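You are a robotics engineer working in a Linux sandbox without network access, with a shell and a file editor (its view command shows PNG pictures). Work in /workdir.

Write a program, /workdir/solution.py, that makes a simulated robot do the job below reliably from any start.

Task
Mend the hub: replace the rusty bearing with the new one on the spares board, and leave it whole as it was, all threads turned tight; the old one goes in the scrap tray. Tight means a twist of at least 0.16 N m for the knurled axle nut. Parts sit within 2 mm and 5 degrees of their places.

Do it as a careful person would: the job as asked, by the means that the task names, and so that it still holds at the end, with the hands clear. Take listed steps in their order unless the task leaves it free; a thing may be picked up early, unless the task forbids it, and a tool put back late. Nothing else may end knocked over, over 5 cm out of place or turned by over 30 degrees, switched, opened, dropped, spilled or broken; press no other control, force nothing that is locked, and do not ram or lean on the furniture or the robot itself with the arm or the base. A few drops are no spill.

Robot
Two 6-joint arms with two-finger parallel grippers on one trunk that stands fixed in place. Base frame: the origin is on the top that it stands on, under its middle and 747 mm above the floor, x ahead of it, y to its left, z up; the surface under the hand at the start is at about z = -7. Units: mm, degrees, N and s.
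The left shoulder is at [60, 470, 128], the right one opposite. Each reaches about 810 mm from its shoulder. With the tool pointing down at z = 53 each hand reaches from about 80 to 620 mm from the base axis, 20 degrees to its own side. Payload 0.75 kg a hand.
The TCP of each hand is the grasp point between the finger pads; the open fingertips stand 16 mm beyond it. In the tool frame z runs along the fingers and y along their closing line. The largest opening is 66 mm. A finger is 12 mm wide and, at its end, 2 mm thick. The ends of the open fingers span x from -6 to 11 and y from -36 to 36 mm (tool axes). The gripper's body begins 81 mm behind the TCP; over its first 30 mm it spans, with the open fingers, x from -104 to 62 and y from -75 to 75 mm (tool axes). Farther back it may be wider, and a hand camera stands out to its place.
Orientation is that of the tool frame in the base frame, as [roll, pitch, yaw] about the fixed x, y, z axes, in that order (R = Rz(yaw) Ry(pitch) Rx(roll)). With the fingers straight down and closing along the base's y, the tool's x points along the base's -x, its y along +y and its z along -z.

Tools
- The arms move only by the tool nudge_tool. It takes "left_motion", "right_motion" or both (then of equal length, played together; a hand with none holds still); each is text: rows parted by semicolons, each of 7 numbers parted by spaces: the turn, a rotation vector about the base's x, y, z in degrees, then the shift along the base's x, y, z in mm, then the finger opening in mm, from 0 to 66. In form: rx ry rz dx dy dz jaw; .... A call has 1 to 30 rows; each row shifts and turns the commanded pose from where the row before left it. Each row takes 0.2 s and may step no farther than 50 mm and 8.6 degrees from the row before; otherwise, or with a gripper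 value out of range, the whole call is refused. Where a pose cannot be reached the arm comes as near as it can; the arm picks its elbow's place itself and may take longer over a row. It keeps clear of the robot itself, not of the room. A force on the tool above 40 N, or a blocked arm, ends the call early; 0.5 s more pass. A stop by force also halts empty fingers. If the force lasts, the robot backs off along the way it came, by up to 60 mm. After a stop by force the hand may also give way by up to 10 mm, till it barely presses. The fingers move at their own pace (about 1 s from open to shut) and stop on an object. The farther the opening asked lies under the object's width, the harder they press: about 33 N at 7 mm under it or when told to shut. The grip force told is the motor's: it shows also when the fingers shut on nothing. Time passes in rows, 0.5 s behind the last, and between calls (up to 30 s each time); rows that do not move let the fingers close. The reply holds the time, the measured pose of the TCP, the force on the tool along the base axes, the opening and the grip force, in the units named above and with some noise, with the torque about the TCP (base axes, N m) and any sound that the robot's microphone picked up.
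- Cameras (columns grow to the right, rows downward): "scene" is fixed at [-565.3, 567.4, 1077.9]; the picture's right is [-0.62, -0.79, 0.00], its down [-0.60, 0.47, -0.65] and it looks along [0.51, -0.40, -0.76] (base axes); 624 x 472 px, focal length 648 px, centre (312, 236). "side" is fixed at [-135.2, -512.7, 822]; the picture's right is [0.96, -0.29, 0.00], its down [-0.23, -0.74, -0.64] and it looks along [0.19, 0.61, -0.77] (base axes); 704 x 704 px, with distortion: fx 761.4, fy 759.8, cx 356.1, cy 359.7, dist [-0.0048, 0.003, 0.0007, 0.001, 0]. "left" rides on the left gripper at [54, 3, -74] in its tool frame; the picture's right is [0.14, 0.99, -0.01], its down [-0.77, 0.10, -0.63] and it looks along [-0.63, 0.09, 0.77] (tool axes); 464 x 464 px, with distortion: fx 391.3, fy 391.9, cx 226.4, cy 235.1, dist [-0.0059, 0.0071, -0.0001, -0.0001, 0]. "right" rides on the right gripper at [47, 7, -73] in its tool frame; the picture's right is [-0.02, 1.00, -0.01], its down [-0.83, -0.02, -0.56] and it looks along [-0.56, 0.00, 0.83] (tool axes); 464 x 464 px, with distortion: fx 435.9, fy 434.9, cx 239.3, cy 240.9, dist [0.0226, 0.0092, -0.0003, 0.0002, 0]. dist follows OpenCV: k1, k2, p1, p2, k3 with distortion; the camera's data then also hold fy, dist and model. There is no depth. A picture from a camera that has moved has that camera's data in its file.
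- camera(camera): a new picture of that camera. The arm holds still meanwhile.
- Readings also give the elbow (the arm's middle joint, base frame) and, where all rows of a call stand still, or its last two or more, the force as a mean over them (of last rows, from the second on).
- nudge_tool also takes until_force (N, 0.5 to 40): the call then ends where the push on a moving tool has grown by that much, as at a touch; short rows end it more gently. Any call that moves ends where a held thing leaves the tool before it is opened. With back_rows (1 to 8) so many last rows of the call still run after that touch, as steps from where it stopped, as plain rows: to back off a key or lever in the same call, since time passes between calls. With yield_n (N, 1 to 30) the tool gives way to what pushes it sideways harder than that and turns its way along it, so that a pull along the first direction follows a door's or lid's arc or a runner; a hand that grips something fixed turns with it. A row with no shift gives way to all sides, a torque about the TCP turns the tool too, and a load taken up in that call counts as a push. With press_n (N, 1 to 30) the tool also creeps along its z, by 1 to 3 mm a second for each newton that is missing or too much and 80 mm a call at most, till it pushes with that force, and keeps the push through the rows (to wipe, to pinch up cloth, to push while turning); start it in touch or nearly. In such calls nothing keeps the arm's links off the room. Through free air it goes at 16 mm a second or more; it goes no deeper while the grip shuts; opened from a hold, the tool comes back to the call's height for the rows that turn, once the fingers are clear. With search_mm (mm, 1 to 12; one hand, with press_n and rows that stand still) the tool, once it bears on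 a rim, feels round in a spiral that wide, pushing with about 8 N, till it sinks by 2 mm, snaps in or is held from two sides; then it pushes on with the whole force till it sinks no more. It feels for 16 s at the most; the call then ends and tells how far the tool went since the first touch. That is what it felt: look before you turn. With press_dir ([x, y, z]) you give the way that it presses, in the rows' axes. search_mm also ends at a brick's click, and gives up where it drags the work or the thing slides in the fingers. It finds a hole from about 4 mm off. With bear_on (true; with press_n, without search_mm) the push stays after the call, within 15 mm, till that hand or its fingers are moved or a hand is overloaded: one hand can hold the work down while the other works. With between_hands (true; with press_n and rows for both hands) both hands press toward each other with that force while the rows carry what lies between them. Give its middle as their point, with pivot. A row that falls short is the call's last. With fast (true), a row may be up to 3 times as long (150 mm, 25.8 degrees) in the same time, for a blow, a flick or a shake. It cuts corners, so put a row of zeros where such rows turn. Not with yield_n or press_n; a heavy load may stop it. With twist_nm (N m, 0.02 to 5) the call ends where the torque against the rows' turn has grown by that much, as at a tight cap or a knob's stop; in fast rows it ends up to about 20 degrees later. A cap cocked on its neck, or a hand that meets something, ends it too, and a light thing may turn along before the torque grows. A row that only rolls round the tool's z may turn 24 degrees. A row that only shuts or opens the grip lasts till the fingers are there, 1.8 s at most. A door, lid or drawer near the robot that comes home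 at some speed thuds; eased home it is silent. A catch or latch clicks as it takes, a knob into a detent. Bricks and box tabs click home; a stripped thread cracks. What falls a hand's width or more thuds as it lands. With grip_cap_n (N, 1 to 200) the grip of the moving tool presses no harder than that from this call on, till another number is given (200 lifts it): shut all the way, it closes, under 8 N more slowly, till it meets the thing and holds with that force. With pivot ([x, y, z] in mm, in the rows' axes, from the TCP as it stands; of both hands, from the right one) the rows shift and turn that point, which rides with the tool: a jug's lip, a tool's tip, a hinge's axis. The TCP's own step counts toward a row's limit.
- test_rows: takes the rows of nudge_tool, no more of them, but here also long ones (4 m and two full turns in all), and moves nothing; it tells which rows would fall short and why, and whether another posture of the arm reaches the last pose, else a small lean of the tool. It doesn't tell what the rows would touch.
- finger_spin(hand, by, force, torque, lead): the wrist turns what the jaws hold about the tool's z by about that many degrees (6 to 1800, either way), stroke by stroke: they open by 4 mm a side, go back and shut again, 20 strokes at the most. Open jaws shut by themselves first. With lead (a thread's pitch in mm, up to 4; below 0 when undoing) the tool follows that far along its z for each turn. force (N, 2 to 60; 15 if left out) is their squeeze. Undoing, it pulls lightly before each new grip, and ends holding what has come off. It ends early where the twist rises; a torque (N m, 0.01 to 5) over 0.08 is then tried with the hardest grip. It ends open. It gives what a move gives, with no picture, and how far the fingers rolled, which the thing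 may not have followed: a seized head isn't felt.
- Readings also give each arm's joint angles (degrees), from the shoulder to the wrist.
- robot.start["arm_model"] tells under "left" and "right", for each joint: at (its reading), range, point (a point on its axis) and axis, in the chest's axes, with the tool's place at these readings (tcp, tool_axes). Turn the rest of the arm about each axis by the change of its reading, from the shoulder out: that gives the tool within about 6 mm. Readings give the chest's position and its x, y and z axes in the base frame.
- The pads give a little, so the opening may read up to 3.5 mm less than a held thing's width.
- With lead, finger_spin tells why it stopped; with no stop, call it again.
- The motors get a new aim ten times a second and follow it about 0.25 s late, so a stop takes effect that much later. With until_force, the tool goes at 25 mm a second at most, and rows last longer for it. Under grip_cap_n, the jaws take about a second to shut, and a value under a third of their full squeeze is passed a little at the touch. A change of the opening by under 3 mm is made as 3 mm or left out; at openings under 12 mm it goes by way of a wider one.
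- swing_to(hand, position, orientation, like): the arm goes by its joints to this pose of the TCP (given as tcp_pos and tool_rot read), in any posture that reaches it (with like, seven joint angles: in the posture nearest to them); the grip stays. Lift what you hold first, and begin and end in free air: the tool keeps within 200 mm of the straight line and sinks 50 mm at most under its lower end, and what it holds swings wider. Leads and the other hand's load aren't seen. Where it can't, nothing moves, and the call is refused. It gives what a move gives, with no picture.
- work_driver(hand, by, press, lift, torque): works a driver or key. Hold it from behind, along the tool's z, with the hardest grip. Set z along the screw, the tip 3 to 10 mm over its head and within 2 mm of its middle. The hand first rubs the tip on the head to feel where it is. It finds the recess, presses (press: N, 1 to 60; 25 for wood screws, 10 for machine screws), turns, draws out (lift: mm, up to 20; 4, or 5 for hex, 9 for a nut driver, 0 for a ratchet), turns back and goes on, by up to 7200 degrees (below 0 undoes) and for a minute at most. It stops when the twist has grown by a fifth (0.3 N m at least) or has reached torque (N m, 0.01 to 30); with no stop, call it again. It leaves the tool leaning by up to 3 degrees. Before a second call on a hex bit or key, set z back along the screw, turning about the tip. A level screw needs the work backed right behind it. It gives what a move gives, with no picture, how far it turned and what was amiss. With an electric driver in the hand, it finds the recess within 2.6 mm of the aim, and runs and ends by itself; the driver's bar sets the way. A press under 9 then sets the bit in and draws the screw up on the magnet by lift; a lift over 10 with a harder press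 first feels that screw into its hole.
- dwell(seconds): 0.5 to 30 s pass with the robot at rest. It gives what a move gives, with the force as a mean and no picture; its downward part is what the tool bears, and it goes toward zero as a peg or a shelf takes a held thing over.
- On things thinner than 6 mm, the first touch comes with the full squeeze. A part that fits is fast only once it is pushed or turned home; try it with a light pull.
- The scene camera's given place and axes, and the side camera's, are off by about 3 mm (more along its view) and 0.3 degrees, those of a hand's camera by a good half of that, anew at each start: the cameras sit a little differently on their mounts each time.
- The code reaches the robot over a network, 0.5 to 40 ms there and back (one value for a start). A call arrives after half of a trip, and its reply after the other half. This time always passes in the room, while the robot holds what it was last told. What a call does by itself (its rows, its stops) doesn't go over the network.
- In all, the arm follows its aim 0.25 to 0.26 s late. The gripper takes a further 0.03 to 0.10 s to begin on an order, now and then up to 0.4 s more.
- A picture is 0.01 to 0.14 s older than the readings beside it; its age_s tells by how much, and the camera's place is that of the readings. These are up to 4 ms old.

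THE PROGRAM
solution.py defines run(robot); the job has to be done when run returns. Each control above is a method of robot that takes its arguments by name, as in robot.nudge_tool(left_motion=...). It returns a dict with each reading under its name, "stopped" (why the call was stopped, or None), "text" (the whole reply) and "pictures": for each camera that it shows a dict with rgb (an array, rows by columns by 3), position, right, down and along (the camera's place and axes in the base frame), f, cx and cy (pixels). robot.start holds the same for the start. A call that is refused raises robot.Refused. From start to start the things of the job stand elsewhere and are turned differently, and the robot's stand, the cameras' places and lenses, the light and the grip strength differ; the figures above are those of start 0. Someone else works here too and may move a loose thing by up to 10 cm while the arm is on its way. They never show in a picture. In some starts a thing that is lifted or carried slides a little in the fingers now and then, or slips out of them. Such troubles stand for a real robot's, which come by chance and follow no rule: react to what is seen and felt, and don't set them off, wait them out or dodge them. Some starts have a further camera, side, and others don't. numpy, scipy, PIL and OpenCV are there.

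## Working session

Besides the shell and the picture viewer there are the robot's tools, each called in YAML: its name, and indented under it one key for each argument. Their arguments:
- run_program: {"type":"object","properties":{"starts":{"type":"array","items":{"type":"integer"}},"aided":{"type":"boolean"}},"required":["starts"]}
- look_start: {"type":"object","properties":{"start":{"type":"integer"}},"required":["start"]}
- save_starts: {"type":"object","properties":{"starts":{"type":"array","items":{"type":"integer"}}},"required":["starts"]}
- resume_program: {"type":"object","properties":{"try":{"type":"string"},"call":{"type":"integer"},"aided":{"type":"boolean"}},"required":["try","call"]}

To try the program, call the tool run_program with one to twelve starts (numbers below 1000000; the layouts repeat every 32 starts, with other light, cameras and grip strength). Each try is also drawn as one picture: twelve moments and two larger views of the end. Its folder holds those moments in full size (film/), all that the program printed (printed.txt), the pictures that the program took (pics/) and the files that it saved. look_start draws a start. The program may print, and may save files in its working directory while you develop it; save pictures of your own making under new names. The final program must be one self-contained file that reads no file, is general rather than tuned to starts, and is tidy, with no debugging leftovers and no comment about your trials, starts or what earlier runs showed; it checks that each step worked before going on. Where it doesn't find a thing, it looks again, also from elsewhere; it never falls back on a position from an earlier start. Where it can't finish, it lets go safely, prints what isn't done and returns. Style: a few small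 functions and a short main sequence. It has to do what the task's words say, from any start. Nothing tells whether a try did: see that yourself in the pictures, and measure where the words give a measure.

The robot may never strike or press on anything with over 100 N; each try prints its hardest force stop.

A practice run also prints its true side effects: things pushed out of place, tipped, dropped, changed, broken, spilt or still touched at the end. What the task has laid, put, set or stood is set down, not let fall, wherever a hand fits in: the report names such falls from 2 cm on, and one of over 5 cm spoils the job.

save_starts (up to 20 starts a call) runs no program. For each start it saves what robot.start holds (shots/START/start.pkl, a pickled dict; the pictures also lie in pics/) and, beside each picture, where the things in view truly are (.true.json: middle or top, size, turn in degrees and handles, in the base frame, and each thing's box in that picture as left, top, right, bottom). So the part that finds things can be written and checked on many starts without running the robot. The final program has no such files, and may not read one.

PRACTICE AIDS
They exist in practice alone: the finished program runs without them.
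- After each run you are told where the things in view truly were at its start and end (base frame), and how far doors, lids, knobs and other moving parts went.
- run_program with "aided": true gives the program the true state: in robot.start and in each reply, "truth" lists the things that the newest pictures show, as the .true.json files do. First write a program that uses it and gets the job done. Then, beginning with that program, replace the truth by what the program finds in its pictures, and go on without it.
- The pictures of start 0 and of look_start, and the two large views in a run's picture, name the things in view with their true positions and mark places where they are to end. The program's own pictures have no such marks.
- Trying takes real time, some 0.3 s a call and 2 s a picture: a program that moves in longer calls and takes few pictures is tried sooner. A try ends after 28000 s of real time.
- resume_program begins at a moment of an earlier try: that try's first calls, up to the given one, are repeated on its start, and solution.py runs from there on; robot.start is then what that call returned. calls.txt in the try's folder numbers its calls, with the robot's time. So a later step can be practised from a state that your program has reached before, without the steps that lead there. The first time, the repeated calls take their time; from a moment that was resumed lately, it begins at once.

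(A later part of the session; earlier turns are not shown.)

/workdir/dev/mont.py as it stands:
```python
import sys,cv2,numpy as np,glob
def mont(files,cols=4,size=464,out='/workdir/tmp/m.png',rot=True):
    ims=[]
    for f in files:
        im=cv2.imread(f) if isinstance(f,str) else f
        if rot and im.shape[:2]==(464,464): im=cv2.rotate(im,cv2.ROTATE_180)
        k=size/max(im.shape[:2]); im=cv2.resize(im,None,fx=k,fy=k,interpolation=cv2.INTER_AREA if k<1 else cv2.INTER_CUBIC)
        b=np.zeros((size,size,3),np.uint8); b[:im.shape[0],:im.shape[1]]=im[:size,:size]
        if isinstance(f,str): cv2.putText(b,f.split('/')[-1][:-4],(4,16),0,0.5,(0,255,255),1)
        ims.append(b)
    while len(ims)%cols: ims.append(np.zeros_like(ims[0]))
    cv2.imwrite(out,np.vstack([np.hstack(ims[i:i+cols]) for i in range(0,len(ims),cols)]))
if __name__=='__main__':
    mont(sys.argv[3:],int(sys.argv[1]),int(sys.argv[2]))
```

```bash
cd /workdir; d=$(ls -d runs/* | tail -1); echo $d; python3 dev/mont.py 4 464 $(ls $d/pics/*right.png | tail -12); cat $d/printed.txt
```

```text
runs/006_start0
roll t 24.1 [138.7, -21.4, 148.0] [175.1, 5.0, 60.2] F [1.7, 7.7, 9.8] M [-0.24, 0.26, -0.09] g 25.0 12.6 stop None []
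["right joints allow a turn about the tool's z of: [330.0, -10.0]"] [81.3, 24.6, 0.0, 71.2, -2.8, 90.6, -159.0]
pull t 25.2 [138.7, -21.3, 148.0] [175.1, 5.0, 60.3] F [-0.2, 4.9, 2.4] M [-0.04, 0.22, -0.08] g 25.0 12.4 stop None []
["right joints allow a turn about the tool's z of: [330.0, -10.0]"]
[('axle stand', [124.0, -10.0, 66.0], -114.0, 0, [119.0, 89.0, 147.0], [-7.0, 139.0]), ('knurled axle nut', [124.0, -10.0, 139.0], 63.0, 0, [27.0, 25.0, 12.0], [133.0, 145.0])]
back t 26.0 [138.7, -21.3, 148.0] [175.1, 5.0, 60.4] F [0.1, 3.3, 2.7] M [-0.24, 0.29, -0.1] g 25.0 12.7 stop None []
open t 26.9 [139.2, -21.1, 147.9] [175.0, 4.8, 60.6] F [-0.7, -3.1, -1.7] M [-0.15, 0.14, -0.04] g 40.0 0.0 stop None []
rollback t 30.3 [139.8, -19.8, 140.8] [-179.3, 7.6, 101.3] F [3.0, 19.3, 3.1] M [-0.22, 0.18, -0.04] g 40.0 0.0 stop None []
["right joints allow a turn about the tool's z of: [10.0, -330.0]"] [80.8, 25.9, 0.0, 70.4, -2.0, 91.0, 159.6]
close t 31.2 [138.7, -19.8, 140.6] [-179.3, 7.6, 101.2] F [2.7, 18.1, 0.2] M [-0.29, 0.05, 0.05] g 25.0 13.0 stop None []
real 22.310649156570435
roll t 34.5 [139.8, -19.3, 144.7] [173.8, 5.5, 60.0] F [2.5, 16.5, 5.7] M [-0.24, -0.07, -0.05] g 25.0 12.2 stop None []
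["right joints allow a turn about the tool's z of: [330.0, -10.0]"] [81.6, 25.9, 0.0, 69.8, -3.7, 91.7, -158.6]
pull t 35.7 [139.7, -19.2, 144.7] [173.9, 5.5, 60.4] F [-1.0, -0.2, -8.2] M [0.3, -0.13, 0.02] g 25.0 12.7 stop None []
["right joints allow a turn about the tool's z of: [330.0, -10.0]"]
[('axle stand', [124.0, -10.0, 66.0], -114.0, 0, [119.0, 89.0, 147.0], [-7.0, 139.0]), ('knurled axle nut', [124.0, -10.0, 140.0], 26.0, 0, [27.0, 25.0, 12.0], [134.0, 146.0])]
back t 36.5 [139.7, -19.3, 144.7] [173.9, 5.5, 60.5] F [1.1, 5.0, -1.5] M [-0.1, -0.12, 0.0] g 25.0 11.8 stop None []
open t 37.4 [139.0, -20.0, 144.8] [174.0, 5.9, 60.5] F [0.4, 6.5, 0.1] M [-0.17, 0.0, -0.02] g 39.7 0.0 stop None []
rollback t 40.7 [140.0, -19.5, 142.7] [-179.1, 8.5, 100.8] F [3.1, 20.2, 1.9] M [-0.23, 0.14, -0.01] g 39.7 0.0 stop None []
["right joints allow a turn about the tool's z of: [10.0, -330.0]"] [80.8, 26.6, 0.0, 69.0, -2.1, 92.6, 160.1]
close t 41.7 [138.5, -19.6, 142.3] [-179.2, 8.4, 100.8] F [2.7, 19.3, 1.8] M [-0.29, 0.17, -0.1] g 25.0 12.9 stop None []
real 25.00886058807373
roll t 45.0 [139.9, -19.0, 146.4] [173.5, 6.4, 60.0] F [3.0, 16.9, 5.7] M [-0.27, -0.1, -0.03] g 25.0 12.6 stop None []
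["right joints allow a turn about the tool's z of: [330.0, -10.0]"] [81.6, 26.6, 0.0, 68.3, -3.7, 93.4, -158.8]
pull t 46.1 [139.8, -18.9, 146.4] [173.6, 6.4, 60.5] F [1.7, 8.1, -3.1] M [0.23, -0.18, -0.05] g 25.0 12.7 stop None []
["right joints allow a turn about the tool's z of: [330.0, -10.0]"]
[('axle stand', [124.0, -10.0, 66.0], -114.0, 0, [119.0, 89.0, 147.0], [-7.0, 139.0]), ('knurled axle nut', [124.0, -10.0, 142.0], -10.0, 0, [27.0, 25.0, 12.0], [136.0, 148.0])]
back t 46.9 [139.8, -19.0, 146.4] [173.7, 6.4, 60.5] F [1.5, 15.6, 1.5] M [-0.05, -0.05, -0.05] g 25.0 12.6 stop None []
open t 47.8 [139.1, -18.9, 146.5] [173.8, 6.6, 60.5] F [1.2, 7.5, 0.1] M [0.21, -0.18, 0.02] g 39.7 0.1 stop None []
rollback t 51.2 [139.1, -19.4, 143.7] [-179.1, 9.6, 101.4] F [1.4, 18.6, 0.6] M [-0.1, 0.16, -0.04] g 39.7 0.1 stop None []
["right joints allow a turn about the tool's z of: [10.0, -330.0]"] [81.1, 27.4, 0.0, 67.6, -2.4, 94.2, 159.7]
close t 52.8 [138.4, -18.9, 143.6] [-179.2, 9.3, 101.1] F [2.7, 20.4, 1.5] M [-0.32, 0.1, -0.03] g 25.0 12.6 stop None []
real 26.80253005027771
roll t 56.2 [140.0, -18.7, 147.2] [173.1, 7.2, 60.1] F [2.7, 16.3, 2.3] M [-0.22, -0.15, -0.01] g 25.0 12.5 stop None []
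["right joints allow a turn about the tool's z of: [330.0, -10.0]"] [81.6, 27.4, 0.0, 67.1, -3.8, 94.7, -158.9]
pull t 57.3 [140.0, -18.7, 147.1] [173.1, 7.2, 60.2] F [2.3, 11.3, -3.6] M [0.29, -0.19, -0.04] g 25.0 12.2 stop None []
["right joints allow a turn about the tool's z of: [330.0, -10.0]"]
[('axle stand', [124.0, -10.0, 66.0], -114.0, 0, [119.0, 89.0, 147.0], [-7.0, 139.0]), ('knurled axle nut', [124.0, -10.0, 144.0], -46.0, 0, [27.0, 25.0, 12.0], [138.0, 149.0])]
back t 58.1 [139.9, -18.8, 147.1] [173.1, 7.2, 60.3] F [2.7, 20.6, 3.5] M [-0.25, -0.1, -0.06] g 25.0 12.3 stop None []
open t 59.0 [139.4, -19.3, 147.1] [173.3, 7.5, 60.7] F [1.7, 8.5, -0.4] M [0.26, -0.17, 0.01] g 39.7 0.1 stop None []
rollback t 62.3 [139.2, -18.7, 144.5] [-178.7, 10.4, 101.5] F [2.7, 19.6, 2.3] M [-0.24, 0.11, 0.0] g 39.7 0.0 stop None []
["right joints allow a turn about the tool's z of: [10.0, -330.0]"] [81.1, 28.2, 0.0, 66.2, -2.4, 95.7, 159.6]
close t 63.8 [138.6, -19.1, 144.7] [-178.8, 10.3, 101.1] F [2.3, 20.6, 2.2] M [-0.26, 0.09, -0.03] g 25.0 13.3 stop None []
real 25.726200580596924
roll t 67.1 [139.0, -19.1, 143.7] [172.3, 8.6, 60.2] F [2.7, 22.2, 1.6] M [-0.21, -0.14, -0.03] g 23.0 6.6 stop None []
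["right joints allow a turn about the tool's z of: [330.0, -10.0]"] [81.8, 28.6, 0.0, 65.9, -4.0, 96.3, -159.0]
pull t 68.3 [139.1, -19.2, 144.1] [172.4, 8.6, 60.4] F [1.7, 7.9, -7.1] M [0.3, -0.02, -0.02] g 23.0 6.2 stop None []
["right joints allow a turn about the tool's z of: [330.0, -10.0]"]
[('axle stand', [123.0, -10.0, 66.0], -113.0, 0, [119.0, 89.0, 147.0], [-7.0, 139.0]), ('knurled axle nut', [123.0, -10.0, 146.0], -79.0, 6, [27.0, 25.0, 12.0], [138.0, 154.0])]
back t 69.0 [139.1, -19.2, 144.2] [172.4, 8.6, 60.4] F [2.1, 16.9, -0.5] M [-0.26, -0.03, -0.06] g 23.0 5.8 stop None []
open t 70.0 [138.4, -19.2, 144.3] [172.7, 8.8, 60.4] F [1.6, 10.6, -1.5] M [0.24, -0.17, 0.0] g 40.0 0.0 stop None []
rollback t 73.3 [139.8, -18.9, 146.1] [-178.3, 11.4, 101.3] F [4.0, 21.1, 3.0] M [-0.25, 0.15, 0.01] g 40.0 0.0 stop None []
["right joints allow a turn about the tool's z of: [10.0, -330.0]"] [81.0, 29.1, 0.0, 64.7, -2.4, 97.5, 159.7]
close t 74.8 [137.7, -18.8, 146.3] [-178.5, 11.2, 101.2] F [3.0, 20.2, 3.1] M [-0.26, 0.09, -0.03] g 25.0 12.9 stop None []
real 32.54109311103821
roll t 78.6 [135.1, -15.9, 144.3] [172.8, 9.5, 60.7] F [0.7, 18.6, -2.7] M [0.26, -0.11, -0.03] g 23.4 5.7 stop None []
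["right joints allow a turn about the tool's z of: [330.0, -10.0]"] [82.0, 29.6, 0.0, 64.2, -3.4, 97.6, -159.4]
pull t 79.8 [134.8, -16.9, 145.6] [172.8, 9.5, 60.7] F [-0.2, 15.8, -6.3] M [0.29, -0.13, -0.02] g 23.7 7.0 stop None []
["right joints allow a turn about the tool's z of: [330.0, -10.0]"]
[('axle stand', [117.0, -12.0, 66.0], -107.0, 0, [119.0, 89.0, 147.0], [-7.0, 140.0]), ('knurled axle nut', [117.0, -13.0, 146.0], -139.0, 1, [27.0, 25.0, 12.0], [140.0, 152.0])]
up t 81.1 [138.0, -19.4, 177.0] [172.4, 10.2, 60.5] F [-0.6, 1.4, -6.3] M [0.29, 0.08, -0.02] g 23.7 6.5 stop None []
["right joints allow a turn about the tool's z of: [330.0, -10.0]"]
[('axle stand', [117.0, -12.0, 66.0], -107.0, 0, [119.0, 89.0, 147.0], [-7.0, 139.0]), ('knurled axle nut', [121.0, -15.0, 178.0], -139.0, 1, [27.0, 25.0, 12.0], [171.0, 184.0])]
```

View /workdir/tmp/m.png

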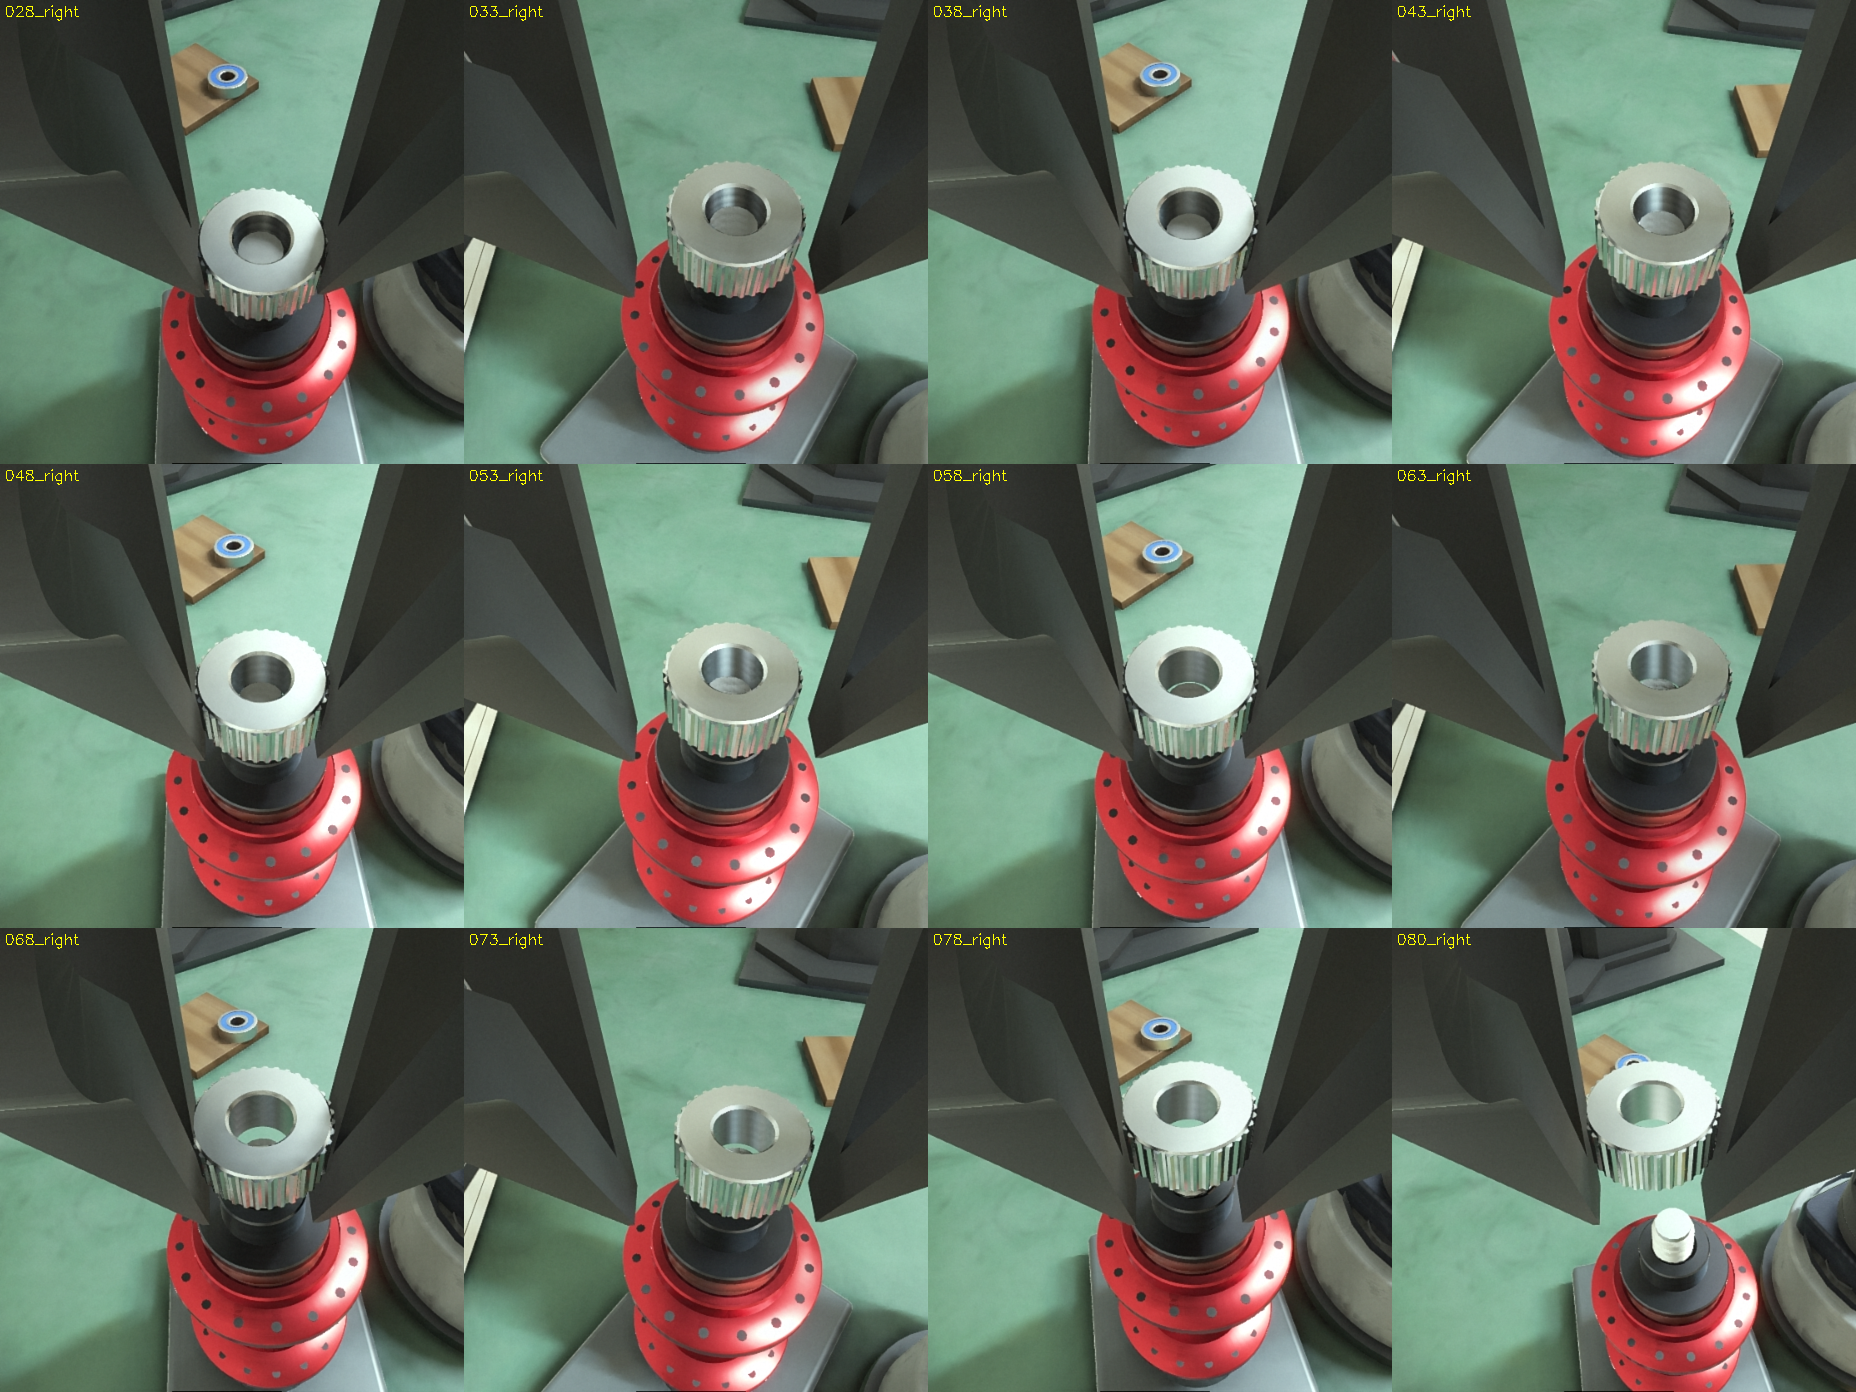

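```bash
cd /workdir && ls . dev tmp runs && cat dev/base.py && cat dev/e4.py && cat dev/kin.py
```

```text
.:
dev
pics
runs
shots
solution.py
start0
tmp

dev:
base.py
e1.py
e2.py
e3.py
e4.py
kin.py
mont.py
vis0.py

runs:
003_start0
004_start0
005_start0
006_start0

tmp:
a1.py
a2.py
a3.py
a4.py
a5.py
dots.pkl
m.png
m1.png
m2.png
poses.pkl
tab.py
import numpy as np, pickle, time, cv2
from scipy.spatial.transform import Rotation as Rot
np.set_printoptions(precision=2, suppress=True, linewidth=200)

class Log:
    def __init__(s, robot):
        s.r = robot; s.start = robot.start; s.Refused = robot.Refused; s.log = []; s.last = robot.start
    def __getattr__(s, name):
        f = getattr(s.r, name)
        def g(**k):
            o = f(**k)
            s.log.append((name, k, {a: (b if a != 'pictures' else {c: {x: y for x, y in p.items() if x != 'rgb'} for c, p in b.items()}) for a, b in o.items()}))
            if 'right_tcp_pos' in o: s.last = o
            pickle.dump(s.log, open('log.pkl', 'wb'))
            return o
        return g

def pose(o, h):
    return np.array(o[h + '_tcp_pos']), Rot.from_euler('xyz', o[h + '_tool_rot'], degrees=True)

def down(yaw):
    return Rot.from_euler('xyz', [180, 0, 180 + yaw], degrees=True)

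def show(tag, o, h):
    print(tag, 't', o['time_s'], o[h + '_tcp_pos'], o[h + '_tool_rot'], 'F', o[h + '_force'], 'M', o[h + '_moment'], 'g', o[h + '_grip_width'], o[h + '_finger_force'], 'stop', o['stopped'], list(o.get('pictures', {})))

def rel(r, h, d=(0, 0, 0), rv=(0, 0, 0), jaw=66, n=None, hold=0, **k):
    d = np.array(d, float); rv = np.array(rv, float)
    n = n or max(1, int(np.ceil(max(np.linalg.norm(d) / 25, np.linalg.norm(rv) / 8))))
    rows = [' '.join('%.3f' % v for v in (*(rv / n), *(d / n), jaw))] * n + ['0 0 0 0 0 0 %.2f' % jaw] * hold
    return r.nudge_tool(**{h + '_motion': ';'.join(rows)}, **k)

def goto(r, h, p, R, jaw=66, **k):
    p0, R0 = pose(r.last, h)
    return rel(r, h, np.array(p) - p0, (R * R0.inv()).as_rotvec(degrees=True), jaw, **k)

def to_read(p, R):
    E = Rot.from_rotvec([4.47, .88, 3.2], degrees=True)
    return np.array(p) - [-15.4, 12.5, 3.7], E.inv() * R

def reach(r, h, p, R, jaw=66, tol=0.6, tries=8, gain=1.0):
    p, R = to_read(p, R)
    for i in range(tries):
        p0, R0 = pose(r.last, h); e = p - p0; a = (R * R0.inv()).as_rotvec(degrees=True)
        print('   reach', i, e, a, r.last[h + '_force'], r.last[h + '_moment'])
        if np.linalg.norm(e) < tol and np.linalg.norm(a) < .6: break
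        g = 1 if i == 0 else gain
        o = rel(r, h, g * e, g * a, jaw, hold=2)
        if o['stopped']: print(o['stopped']); break

def extra(o):
    return [l for l in o['text'].split('\n') if not l.startswith(('left_', 'right_', 'chest', 'time_s'))]

def roll(r, h, by, jaw, step=23.9, **k):
    p, R = pose(r.last, h); n = int(np.ceil(abs(by) / step))
    return rel(r, h, rv=R.apply([0, 0, by]), jaw=jaw, n=n, **k)

def tru(o, *names):
    return [(t['name'], t['centre'], t['yaw'], t['tilt'], t['size'], t['foot_top_z']) for t in o.get('truth', []) if 'tilt' in t and any(n in t['name'] for n in names)]
def run(robot):
    r = Log(robot); h = 'right'
    for i in range(8):
        t = time.time()
        q = r.last[h + '_joint angles'][-1]
        o = roll(r, h, -160 - q, 22); show('roll', o, h); print(extra(o), o[h + '_joint angles'])
        z0 = o[h + '_tcp_pos'][2]
        o = rel(r, h, (0, 0, 4), jaw=22, hold=2); show('pull', o, h); print(extra(o))
        c = r.camera(camera=h); print(tru(c, 'nut', 'stand'))
        if tru(c, 'nut')[0][5][0] > 139.5: break
        o = rel(r, h, (0, 0, -2.7), jaw=22); show('back', o, h)
        o = rel(r, h, jaw=40); show('open', o, h)
        o = roll(r, h, 320, 40); show('rollback', o, h); print(extra(o), o[h + '_joint angles'])
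        r.camera(camera=h)
        o = rel(r, h, jaw=22); show('close', o, h)
        print('real', time.time() - t)
    o = rel(r, h, (0, 0, 30), jaw=22, n=4); show('up', o, h); print(extra(o))
    c = r.camera(camera=h); print(tru(c, 'nut', 'stand'))
import numpy as np
from scipy.spatial.transform import Rotation as Rot
USED=[0,1,3,4,5,6]
class Chain:
    def __init__(s,start,h):
        m=start['arm_model'][h]; c=np.array(start['chest position'])
        s.q0=np.radians(np.array(m['at'])[USED]); s.pt=np.array(m['point'])[USED]+c
        s.ax=np.array(m['axis'])[USED]; s.ax/=np.linalg.norm(s.ax,axis=1)[:,None]
        s.tcp=np.array(m['tcp'])+c; s.R0=Rot.from_matrix(np.array(m['tool_axes']).T).as_matrix()
    def fk(s,q):
        R=np.eye(3); t=np.zeros(3); A=[];P=[]
        for a,p,d in zip(s.ax,s.pt,q-s.q0):
            A.append(R@a);P.append(R@p+t)
            Ri=Rot.from_rotvec(a*d).as_matrix()
            t=t+R@(p-Ri@p); R=R@Ri
        x=R@s.tcp+t; A=np.array(A);P=np.array(P)
        return x,R@s.R0,np.vstack([np.cross(A,x-P).T,A.T])
    def ik(s,p,R,q):
        q=np.array(q,float)
        for _ in range(30):
            x,Rx,J=s.fk(q)
            e=np.r_[p-x,Rot.from_matrix(R@Rx.T).as_rotvec()]
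            d=np.linalg.solve(J,e); q+=d*min(1,0.3/max(1e-9,abs(d).max()))
            if abs(d).max()<1e-7: break
        return q
```

```bash
cd /workdir && cat dev/vis0.py && cat tmp/a4.py && cat tmp/a5.py && cat dev/mont.py && cat dev/e3.py
```

```text
import numpy as np, cv2, json, glob
from scipy.spatial.transform import Rotation as Rot
from scipy import ndimage as ndi
from scipy.optimize import least_squares
np.set_printoptions(precision=2, suppress=True, linewidth=200)
def load(f):
    d=json.load(open(f[:-4]+'.json')); d={k:(np.array(v) if isinstance(v,list) else v) for k,v in d.items()}
    d['rgb']=cv2.imread(f)[:,:,::-1].copy(); return d
def T_(R,p):
    T=np.eye(4); T[:3,:3]=R; T[:3,3]=p; return T
def camT(d): return T_(Rot.from_matrix(np.array([d['right'],d['down'],d['along']]).T).as_matrix(),d['position'])
def tr(T,P): return P@T[:3,:3].T+T[:3,3]
inv=np.linalg.inv
def proj(d,P):
    x,y=P[...,0]/P[...,2],P[...,1]/P[...,2]
    k1,k2,p1,p2,k3=d.get('dist',np.zeros(5)); r=x*x+y*y; g=1+r*(k1+r*(k2+r*k3))
    return np.stack([d['f']*(x*g+2*p1*x*y+p2*(r+2*x*x))+d['cx'],d.get('fy',d['f'])*(y*g+p1*(r+2*y*y)+2*p2*x*y)+d['cy']],-1)
def outline(cyls,rings,eye,step=1.0):
    """cyls: (r,z0,z1,flags) ; returns points,tangents,ids in the model frame"""
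    P=[];Tn=[];I=[]
    def ring(r,z,i):
        a=np.linspace(0,2*np.pi,int(2*np.pi*r/step),endpoint=False)
        P.append(np.c_[r*np.cos(a),r*np.sin(a),0*a+z]);Tn.append(np.c_[-np.sin(a),np.cos(a),0*a]);I.append(np.full(len(a),i))
    for i,(r,z) in enumerate(rings): ring(r,z,i)
    az=np.arctan2(eye[1],eye[0]); D=np.hypot(*eye[:2])
    for i,(r,z0,z1,side) in enumerate(cyls):
        if side and D>r:
            for sg in(-1,1):
                a=az+sg*np.arccos(r/D); z=np.arange(z0+step/2,z1,step)
                P.append(np.c_[r*np.cos(a)+0*z,r*np.sin(a)+0*z,z]);Tn.append(np.c_[0*z,0*z,0*z+sg]);I.append(np.full(len(z),100+i))
    P=np.vstack(P);Tn=np.vstack(Tn);I=np.concatenate(I)
    ok=visible(P,cyls,eye)
    return P[ok],Tn[ok],I[ok]
def visible(P,cyls,eye):
    ok=np.ones(len(P),bool); d=eye-P
    for r,z0,z1,_ in cyls:
        ta=(z0+.02-P[:,2])/d[:,2];tb=(z1-.02-P[:,2])/d[:,2]
        lo=np.maximum(np.minimum(ta,tb),0);hi=np.minimum(np.maximum(ta,tb),1)
        t=np.clip(-(P[:,:2]*d[:,:2]).sum(1)/(d[:,:2]**2).sum(1),lo,hi)
        ok&=~((hi>lo)&(np.hypot(*(P[:,:2]+t[:,None]*d[:,:2]).T)<r-.01))
    return ok
def prep(d):
    if 'img' not in d: d['img']=cv2.GaussianBlur(np.sqrt(d['rgb'].astype(np.float32)+10)*20,(0,0),0.7)
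    return d['img']
def find_edges(d,u,n,reach):
    s=np.arange(-reach-1,reach+1.01,0.5,dtype=np.float32)
    X=(u[:,None,:]+s[None,:,None]*n[:,None,:]).astype(np.float32)
    v=cv2.remap(prep(d),X[...,0],X[...,1],cv2.INTER_CUBIC,borderMode=cv2.BORDER_REPLICATE)
    g=np.linalg.norm(v[:,2:]-v[:,:-2],axis=2); s=s[1:-1]
    pk=(g[:,1:-1]>=g[:,2:])&(g[:,1:-1]>g[:,:-2])
    sc=pk*np.sqrt(g[:,1:-1])*np.exp(-0.5*(s[1:-1]/(0.7*reach))**2)
    k=sc.argmax(1)+1; i=np.arange(len(u)); a,b,c=g[i,k-1],g[i,k],g[i,k+1]
    off=s[k]+0.25*(a-c)/np.minimum(a-2*b+c,-1e-6)
    w=np.clip((b-4)/12,0,1)*(sc.max(1)>0)
    return np.where(w>0,off,0),w
def draw(d,pts,cols,scale=3,box=None,rot=True):
    im=cv2.resize(d['rgb'][:,:,::-1],None,fx=scale,fy=scale,interpolation=cv2.INTER_CUBIC)
    for u,c in zip(pts,cols):
        for x,y in u: cv2.circle(im,(int(round((x+.5)*scale-.5)),int(round((y+.5)*scale-.5))),1,c,-1)
    if box is not None:
        cx,cy,h=[int(v*scale) for v in box]; im=cv2.copyMakeBorder(im,h,h,h,h,0)[max(cy,0):max(cy,0)+2*h,max(cx,0):max(cx,0)+2*h]
    return cv2.rotate(im,cv2.ROTATE_180) if rot else im
def step6(T,x): return T@T_(Rot.from_rotvec(x[:3]).as_matrix(),x[3:6])
import sys; sys.path.insert(0,'dev')
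from vis0 import *; from mont import mont
import pickle
from scipy.sparse import lil_matrix
S=0.989
PAR=dict(nr=13.3,nt=152.5,nb=140.5,br=6.,bz=152.,cr=16.9,c0=124.,c1=127.,kr=10.,er=16.,lr=19.6,lt=118.,f0=108.5,f1=111.5,g0=60.5,g1=63.5,pa=60.,pb=45.,pz=15.,p0=1.,dr=24.5,dz=111.7,da=0.,fr=28.)
FIX=['lt','fr']
def geom(p,eye,plate=True):
    g=type('G',(),p)
    CY=[(g.nr,g.nb,g.nt,1),(g.kr,g.c1,137,1),(g.cr,g.c0,g.c1,1),(g.er,114,g.c0,1),(g.lr,g.f1,g.lt,1),(g.fr,g.f0,g.f1,1),(15,g.g1,g.f0,0),(g.fr,g.g0,g.g1,1),(19.6,54,g.g0,0),(16,48,58,0),(10,36,48,0),(21,15,36,0)]
    RG=[(g.nr,g.nt,0),(g.nr,g.nb,0),(g.br,g.bz,0),(g.cr,g.c0,0),(g.cr,g.c1,0),(g.fr,g.f0,1),(g.fr,g.f1,1),(g.fr,g.g0,1),(g.fr,g.g1,1),(g.lr,g.lt,0)]
    P=[];Tn=[];K=[]
    for j,(r,z,k) in enumerate(RG):
        a=np.linspace(0,2*np.pi,150 if k else 40 if j==2 else 80,endpoint=False)
        P.append(np.c_[r*np.cos(a),r*np.sin(a),0*a+z]);Tn.append(np.c_[-np.sin(a),np.cos(a),0*a])
        near=eye[0]*np.cos(a)+eye[1]*np.sin(a)>r
        K.append(np.where(near&(j in(6,8)),-1,3 if j==2 else k))
    az=np.arctan2(eye[1],eye[0]); D=np.hypot(*eye[:2])
    for r,z0,z1,side in CY[:5]:
        for sg in(-1,1):
            a=az+sg*np.arccos(min(1,r/D)); z=np.linspace(z0+1,z1-1,8)
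            P.append(np.c_[r*np.cos(a)+0*z,r*np.sin(a)+0*z,z]);Tn.append(np.c_[0*z,0*z,0*z+sg]);K.append(np.full(8,0 if D>90 else -1))
    for nx,ny in((1,0),(0,1),(-1,0),(0,-1)):
        n=np.array([nx,ny,0.]);t=np.array([-ny,nx,0.]);h,l=(g.pa,45) if nx else (g.pb,60)
        s=np.arange(-l+5,l-4,1.5)[:,None]
        P.append(n*h+s*t+[0,0,g.p0 if eye@n>(60 if nx else 45) else g.pz]);Tn.append(t+0*s);K.append(np.full(len(s),2 if plate else -1))
    a=np.arange(16)*np.pi/8+np.radians(g.da)
    Dt=np.c_[g.dr*np.cos(a),g.dr*np.sin(a),0*a+g.dz]
    return np.vstack(P),np.vstack(Tn),np.concatenate(K),CY,Dt
def finger_ok(u):
    return (u[:,0]>66)&(u[:,0]<344)&(u[:,1]<460)&(u[:,1]>5)|(u[:,1]<160)&(u[:,1]>5)&(u[:,0]>4)&(u[:,0]<459)
def samples(d,T,p,plate=True):
    eye=inv(T)[:3,3]/S
    P,Tn,K,CY,Dt=geom(p,eye,plate)
    u=proj(d,tr(T,P*S)); n=proj(d,tr(T,(P+0.1*Tn)*S))-u; n=n[:,::-1]*[1,-1]; n/=np.linalg.norm(n,axis=1)[:,None]
    ok=np.flatnonzero(finger_ok(u)&(visible(P,CY,eye)|(K==3)&(eye[2]>190))&(K>=0))
    return P[ok],u[ok],n[ok],K[ok],ok,eye
def chroma(d):
    if 'ch' not in d:
        im=d['rgb'].astype(np.float32); c=(im[...,0]-im[...,1])/(im[...,0]+im[...,1]+20)
        d['ch']=dict(d,img=cv2.GaussianBlur(np.dstack([np.clip(c,-.3,.3)*300]*2),(0,0),1.0))
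    return d['ch']
def fit(d,T,p,sched):
    Tc=T_(np.eye(3),[0,0,110.]);T0=T;x=np.zeros(6)
    for reach,mode in sched:
        P,u,n,K,_,_=samples(d,T,p); off,w=find_edges(chroma(d) if mode else d,u,n,reach); tg=u+off[:,None]*n
        if mode: w=w*((K==1)|(K==2))
        f=lambda x: np.r_[w*((proj(d,tr(step6(T0@Tc,x)@inv(Tc),P*S))-tg)*n).sum(1),np.repeat(x[:3]*5,16),x[3:]*.02]
        x=least_squares(f,x,loss='cauchy',f_scale=reach/3,x_scale=[.01]*3+[1]*3).x; T=step6(T0@Tc,x)@inv(Tc)
    return T
if __name__=='__main__':
    D=pickle.load(open('tmp/dots.pkl','rb')); fs=list(D)[:-4]
    H=T_(Rot.from_euler('z',-114,degrees=True).as_matrix(),[124,-10,-7.3])
    ds=[load(f) for f in fs];Ts=[];p=dict(PAR)
    for i,d in enumerate(ds):
        tcp=tr(camT(d),np.array([-6.8,-1.7,87])); rv,e=([3.8,0,1.5],[-13,10,6]) if i in(0,6) else ([2.5,-.8,1.5],[-7,3,14]) if i<6 else ([4.6,1.1,1.5],[-13.5,11.5,2])
        E=T_(np.eye(3),tcp+e)@T_(Rot.from_rotvec(rv,degrees=True).as_matrix(),[0,0,0])@T_(np.eye(3),-tcp)
        Ts.append(fit(d,inv(E@camT(d))@H,p,[(20,1),(14,1),(10,1),(6,1),(4,1),(3,0),(2,0)]))
    # dot phase
    d=ds[13];T=Ts[13];best=min((np.minimum(np.linalg.norm(proj(d,tr(T,geom(dict(p,da=a),np.ones(3)*99)[4]*S))[None]-D[fs[13]][:,None],axis=2).min(1),8).sum(),a) for a in np.arange(0,22.5,.5));p['da']=best[1];print(best)
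    names=[k for k in p if k not in FIX]
    for it in range(4):
        obs=[]
        for f,d,T in zip(fs,ds,Ts):
            P,u,n,K,ok,eye=samples(d,T,p); off,w=find_edges(d,u,n,2.5 if it<2 else 2)
            ud=proj(d,tr(T,geom(p,eye)[4]*S)); dd=np.linalg.norm(ud[None]-D[f][:,None],axis=2); m=dd.min(1)<3
            obs.append((ok,eye,u+off[:,None]*n,n,w,dd.argmin(1)[m],D[f][m]))
        def res(x):
            q=dict(p,**dict(zip(names,x))); r=[]
            for i,(d,T,(ok,eye,tg,n,w,di,du)) in enumerate(zip(ds,Ts,obs)):
                Ti=step6(T,x[len(names)+6*i:][:6]); G=geom(q,eye)
                r.append(np.r_[w*((proj(d,tr(Ti,G[0][ok]*S))-tg)*n).sum(1),np.tile((proj(d,tr(Ti,G[4][di]*S))-du).ravel(),8)])
            return r
        x0=np.r_[[p[k] for k in names],np.zeros(6*len(ds))]; r0=res(x0); sp=lil_matrix((sum(map(len,r0)),len(x0)),dtype=int);a=0
        for i,r in enumerate(r0): sp[a:a+len(r),:len(names)]=1; sp[a:a+len(r),len(names)+6*i:len(names)+6*i+6]=1; a+=len(r)
        R=least_squares(lambda x:np.concatenate(res(x)),x0,jac_sparsity=sp,loss='cauchy',f_scale=.5,x_scale='jac',max_nfev=15)
        p.update(zip(names,R.x)); Ts=[step6(T,R.x[len(names)+6*i:][:6]) for i,T in enumerate(Ts)]
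        print(np.median(abs(R.fun)),{k:round(float(v),2) for k,v in p.items()})
    ims=[]
    for f,d,T in zip(fs,ds,Ts):
        u=samples(d,T,p)[1]
        ims.append(draw(d,[u],[(0,255,0)],2,(*u.mean(0),116)))
        C=H@inv(T); E=C@inv(camT(d)); tcp=tr(camT(d),np.array([-6.8,-1.7,87]))
        print(f[-28:-10],'rot',Rot.from_matrix(E[:3,:3]).as_rotvec(degrees=True),'tcp',tcp,'err',tr(E,tcp)-tcp)
    pickle.dump((fs,Ts,p),open('tmp/poses.pkl','wb'))
    mont(ims[:16],rot=False)
import sys; sys.path.insert(0,'dev')
from vis0 import *; from kin import *; from base import pose
import pickle
fs,Ts,p=pickle.load(open('tmp/poses.pkl','rb'))
st=pickle.load(open('shots/0/start.pkl','rb')); C=Chain(st,'right')
p0,R0=pose(st,'right'); M=inv(T_(C.R0,p0))@camT(st['pictures']['right']); print(M)
keep=[i for i in range(len(fs)) if i!=1]
Q=[];CT=[]
for i in keep:
    c=camT(load(fs[i])); t=c@inv(M)
    yaw=np.degrees(np.arctan2(-t[1,0],-t[0,0])) if i>6 else 80
    q=C.ik(t[:3,3],t[:3,:3],np.radians([82,20,60,0,90,82-yaw] if i>5 or i==0 else [83.8,-25,149,-30,4.7,32])); Q.append(q); CT.append(Ts[i])
def true(q,x):
    t,R,J=C.fk(q)
    sag=J[2]/500*np.r_[0,x[6],x[7],x[8],x[9],0]
    t,R,J=C.fk(q+np.radians(x[:6]+sag))
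    return T_(R,t)@T_(Rot.from_rotvec(x[10:13],degrees=True).as_matrix(),x[13:16])@M
def res(x,show=False):
    H=T_(Rot.from_euler('z',-114+x[16],degrees=True).as_matrix(),np.array([124,-10,-7.3])+x[17:20]); r=[]
    for q,T in zip(Q,CT):
        T=T.copy();T[:3,3]*=1+x[20]/100
        E=inv(H)@true(q,x)@T; c=np.array([0,0,120.])
        e=np.r_[Rot.from_matrix(E[:3,:3]).as_rotvec(degrees=True),tr(E,c)-c]
        if show: print(np.degrees(q),e)
        r.append(e/[.1,.1,.1,.2,.2,.2])
    return np.r_[np.concatenate(r),x[:10]/3,x[10:13]/.2,x[13:16]/1.5,x[16:20]/.3,x[20]/.4]
R=least_squares(res,np.zeros(21),loss='soft_l1'); res(R.x,True); print(R.x); print(np.sqrt(np.diag(inv(R.jac.T@R.jac))))
import sys,cv2,numpy as np,glob
def mont(files,cols=4,size=464,out='/workdir/tmp/m.png',rot=True):
    ims=[]
    for f in files:
        im=cv2.imread(f) if isinstance(f,str) else f
        if rot and im.shape[:2]==(464,464): im=cv2.rotate(im,cv2.ROTATE_180)
        k=size/max(im.shape[:2]); im=cv2.resize(im,None,fx=k,fy=k,interpolation=cv2.INTER_AREA if k<1 else cv2.INTER_CUBIC)
        b=np.zeros((size,size,3),np.uint8); b[:im.shape[0],:im.shape[1]]=im[:size,:size]
        if isinstance(f,str): cv2.putText(b,f.split('/')[-1][:-4],(4,16),0,0.5,(0,255,255),1)
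        ims.append(b)
    while len(ims)%cols: ims.append(np.zeros_like(ims[0]))
    cv2.imwrite(out,np.vstack([np.hstack(ims[i:i+cols]) for i in range(0,len(ims),cols)]))
if __name__=='__main__':
    mont(sys.argv[3:],int(sys.argv[1]),int(sys.argv[2]))
def run(robot):
    r = Log(robot); h = 'right'
    goto(r, h, [140, -22, 270], down(0))
    for z in (185, 165, 149.5):
        reach(r, h, [124, -10, z], down(0), jaw=48); r.camera(camera=h)
    show('close', rel(r, h, jaw=22, hold=4), h); r.camera(camera=h)
    o = r.finger_spin(hand=h, by=-1800, lead=-1.0); show('spin', o, h); print(extra(o)); r.camera(camera=h)
```

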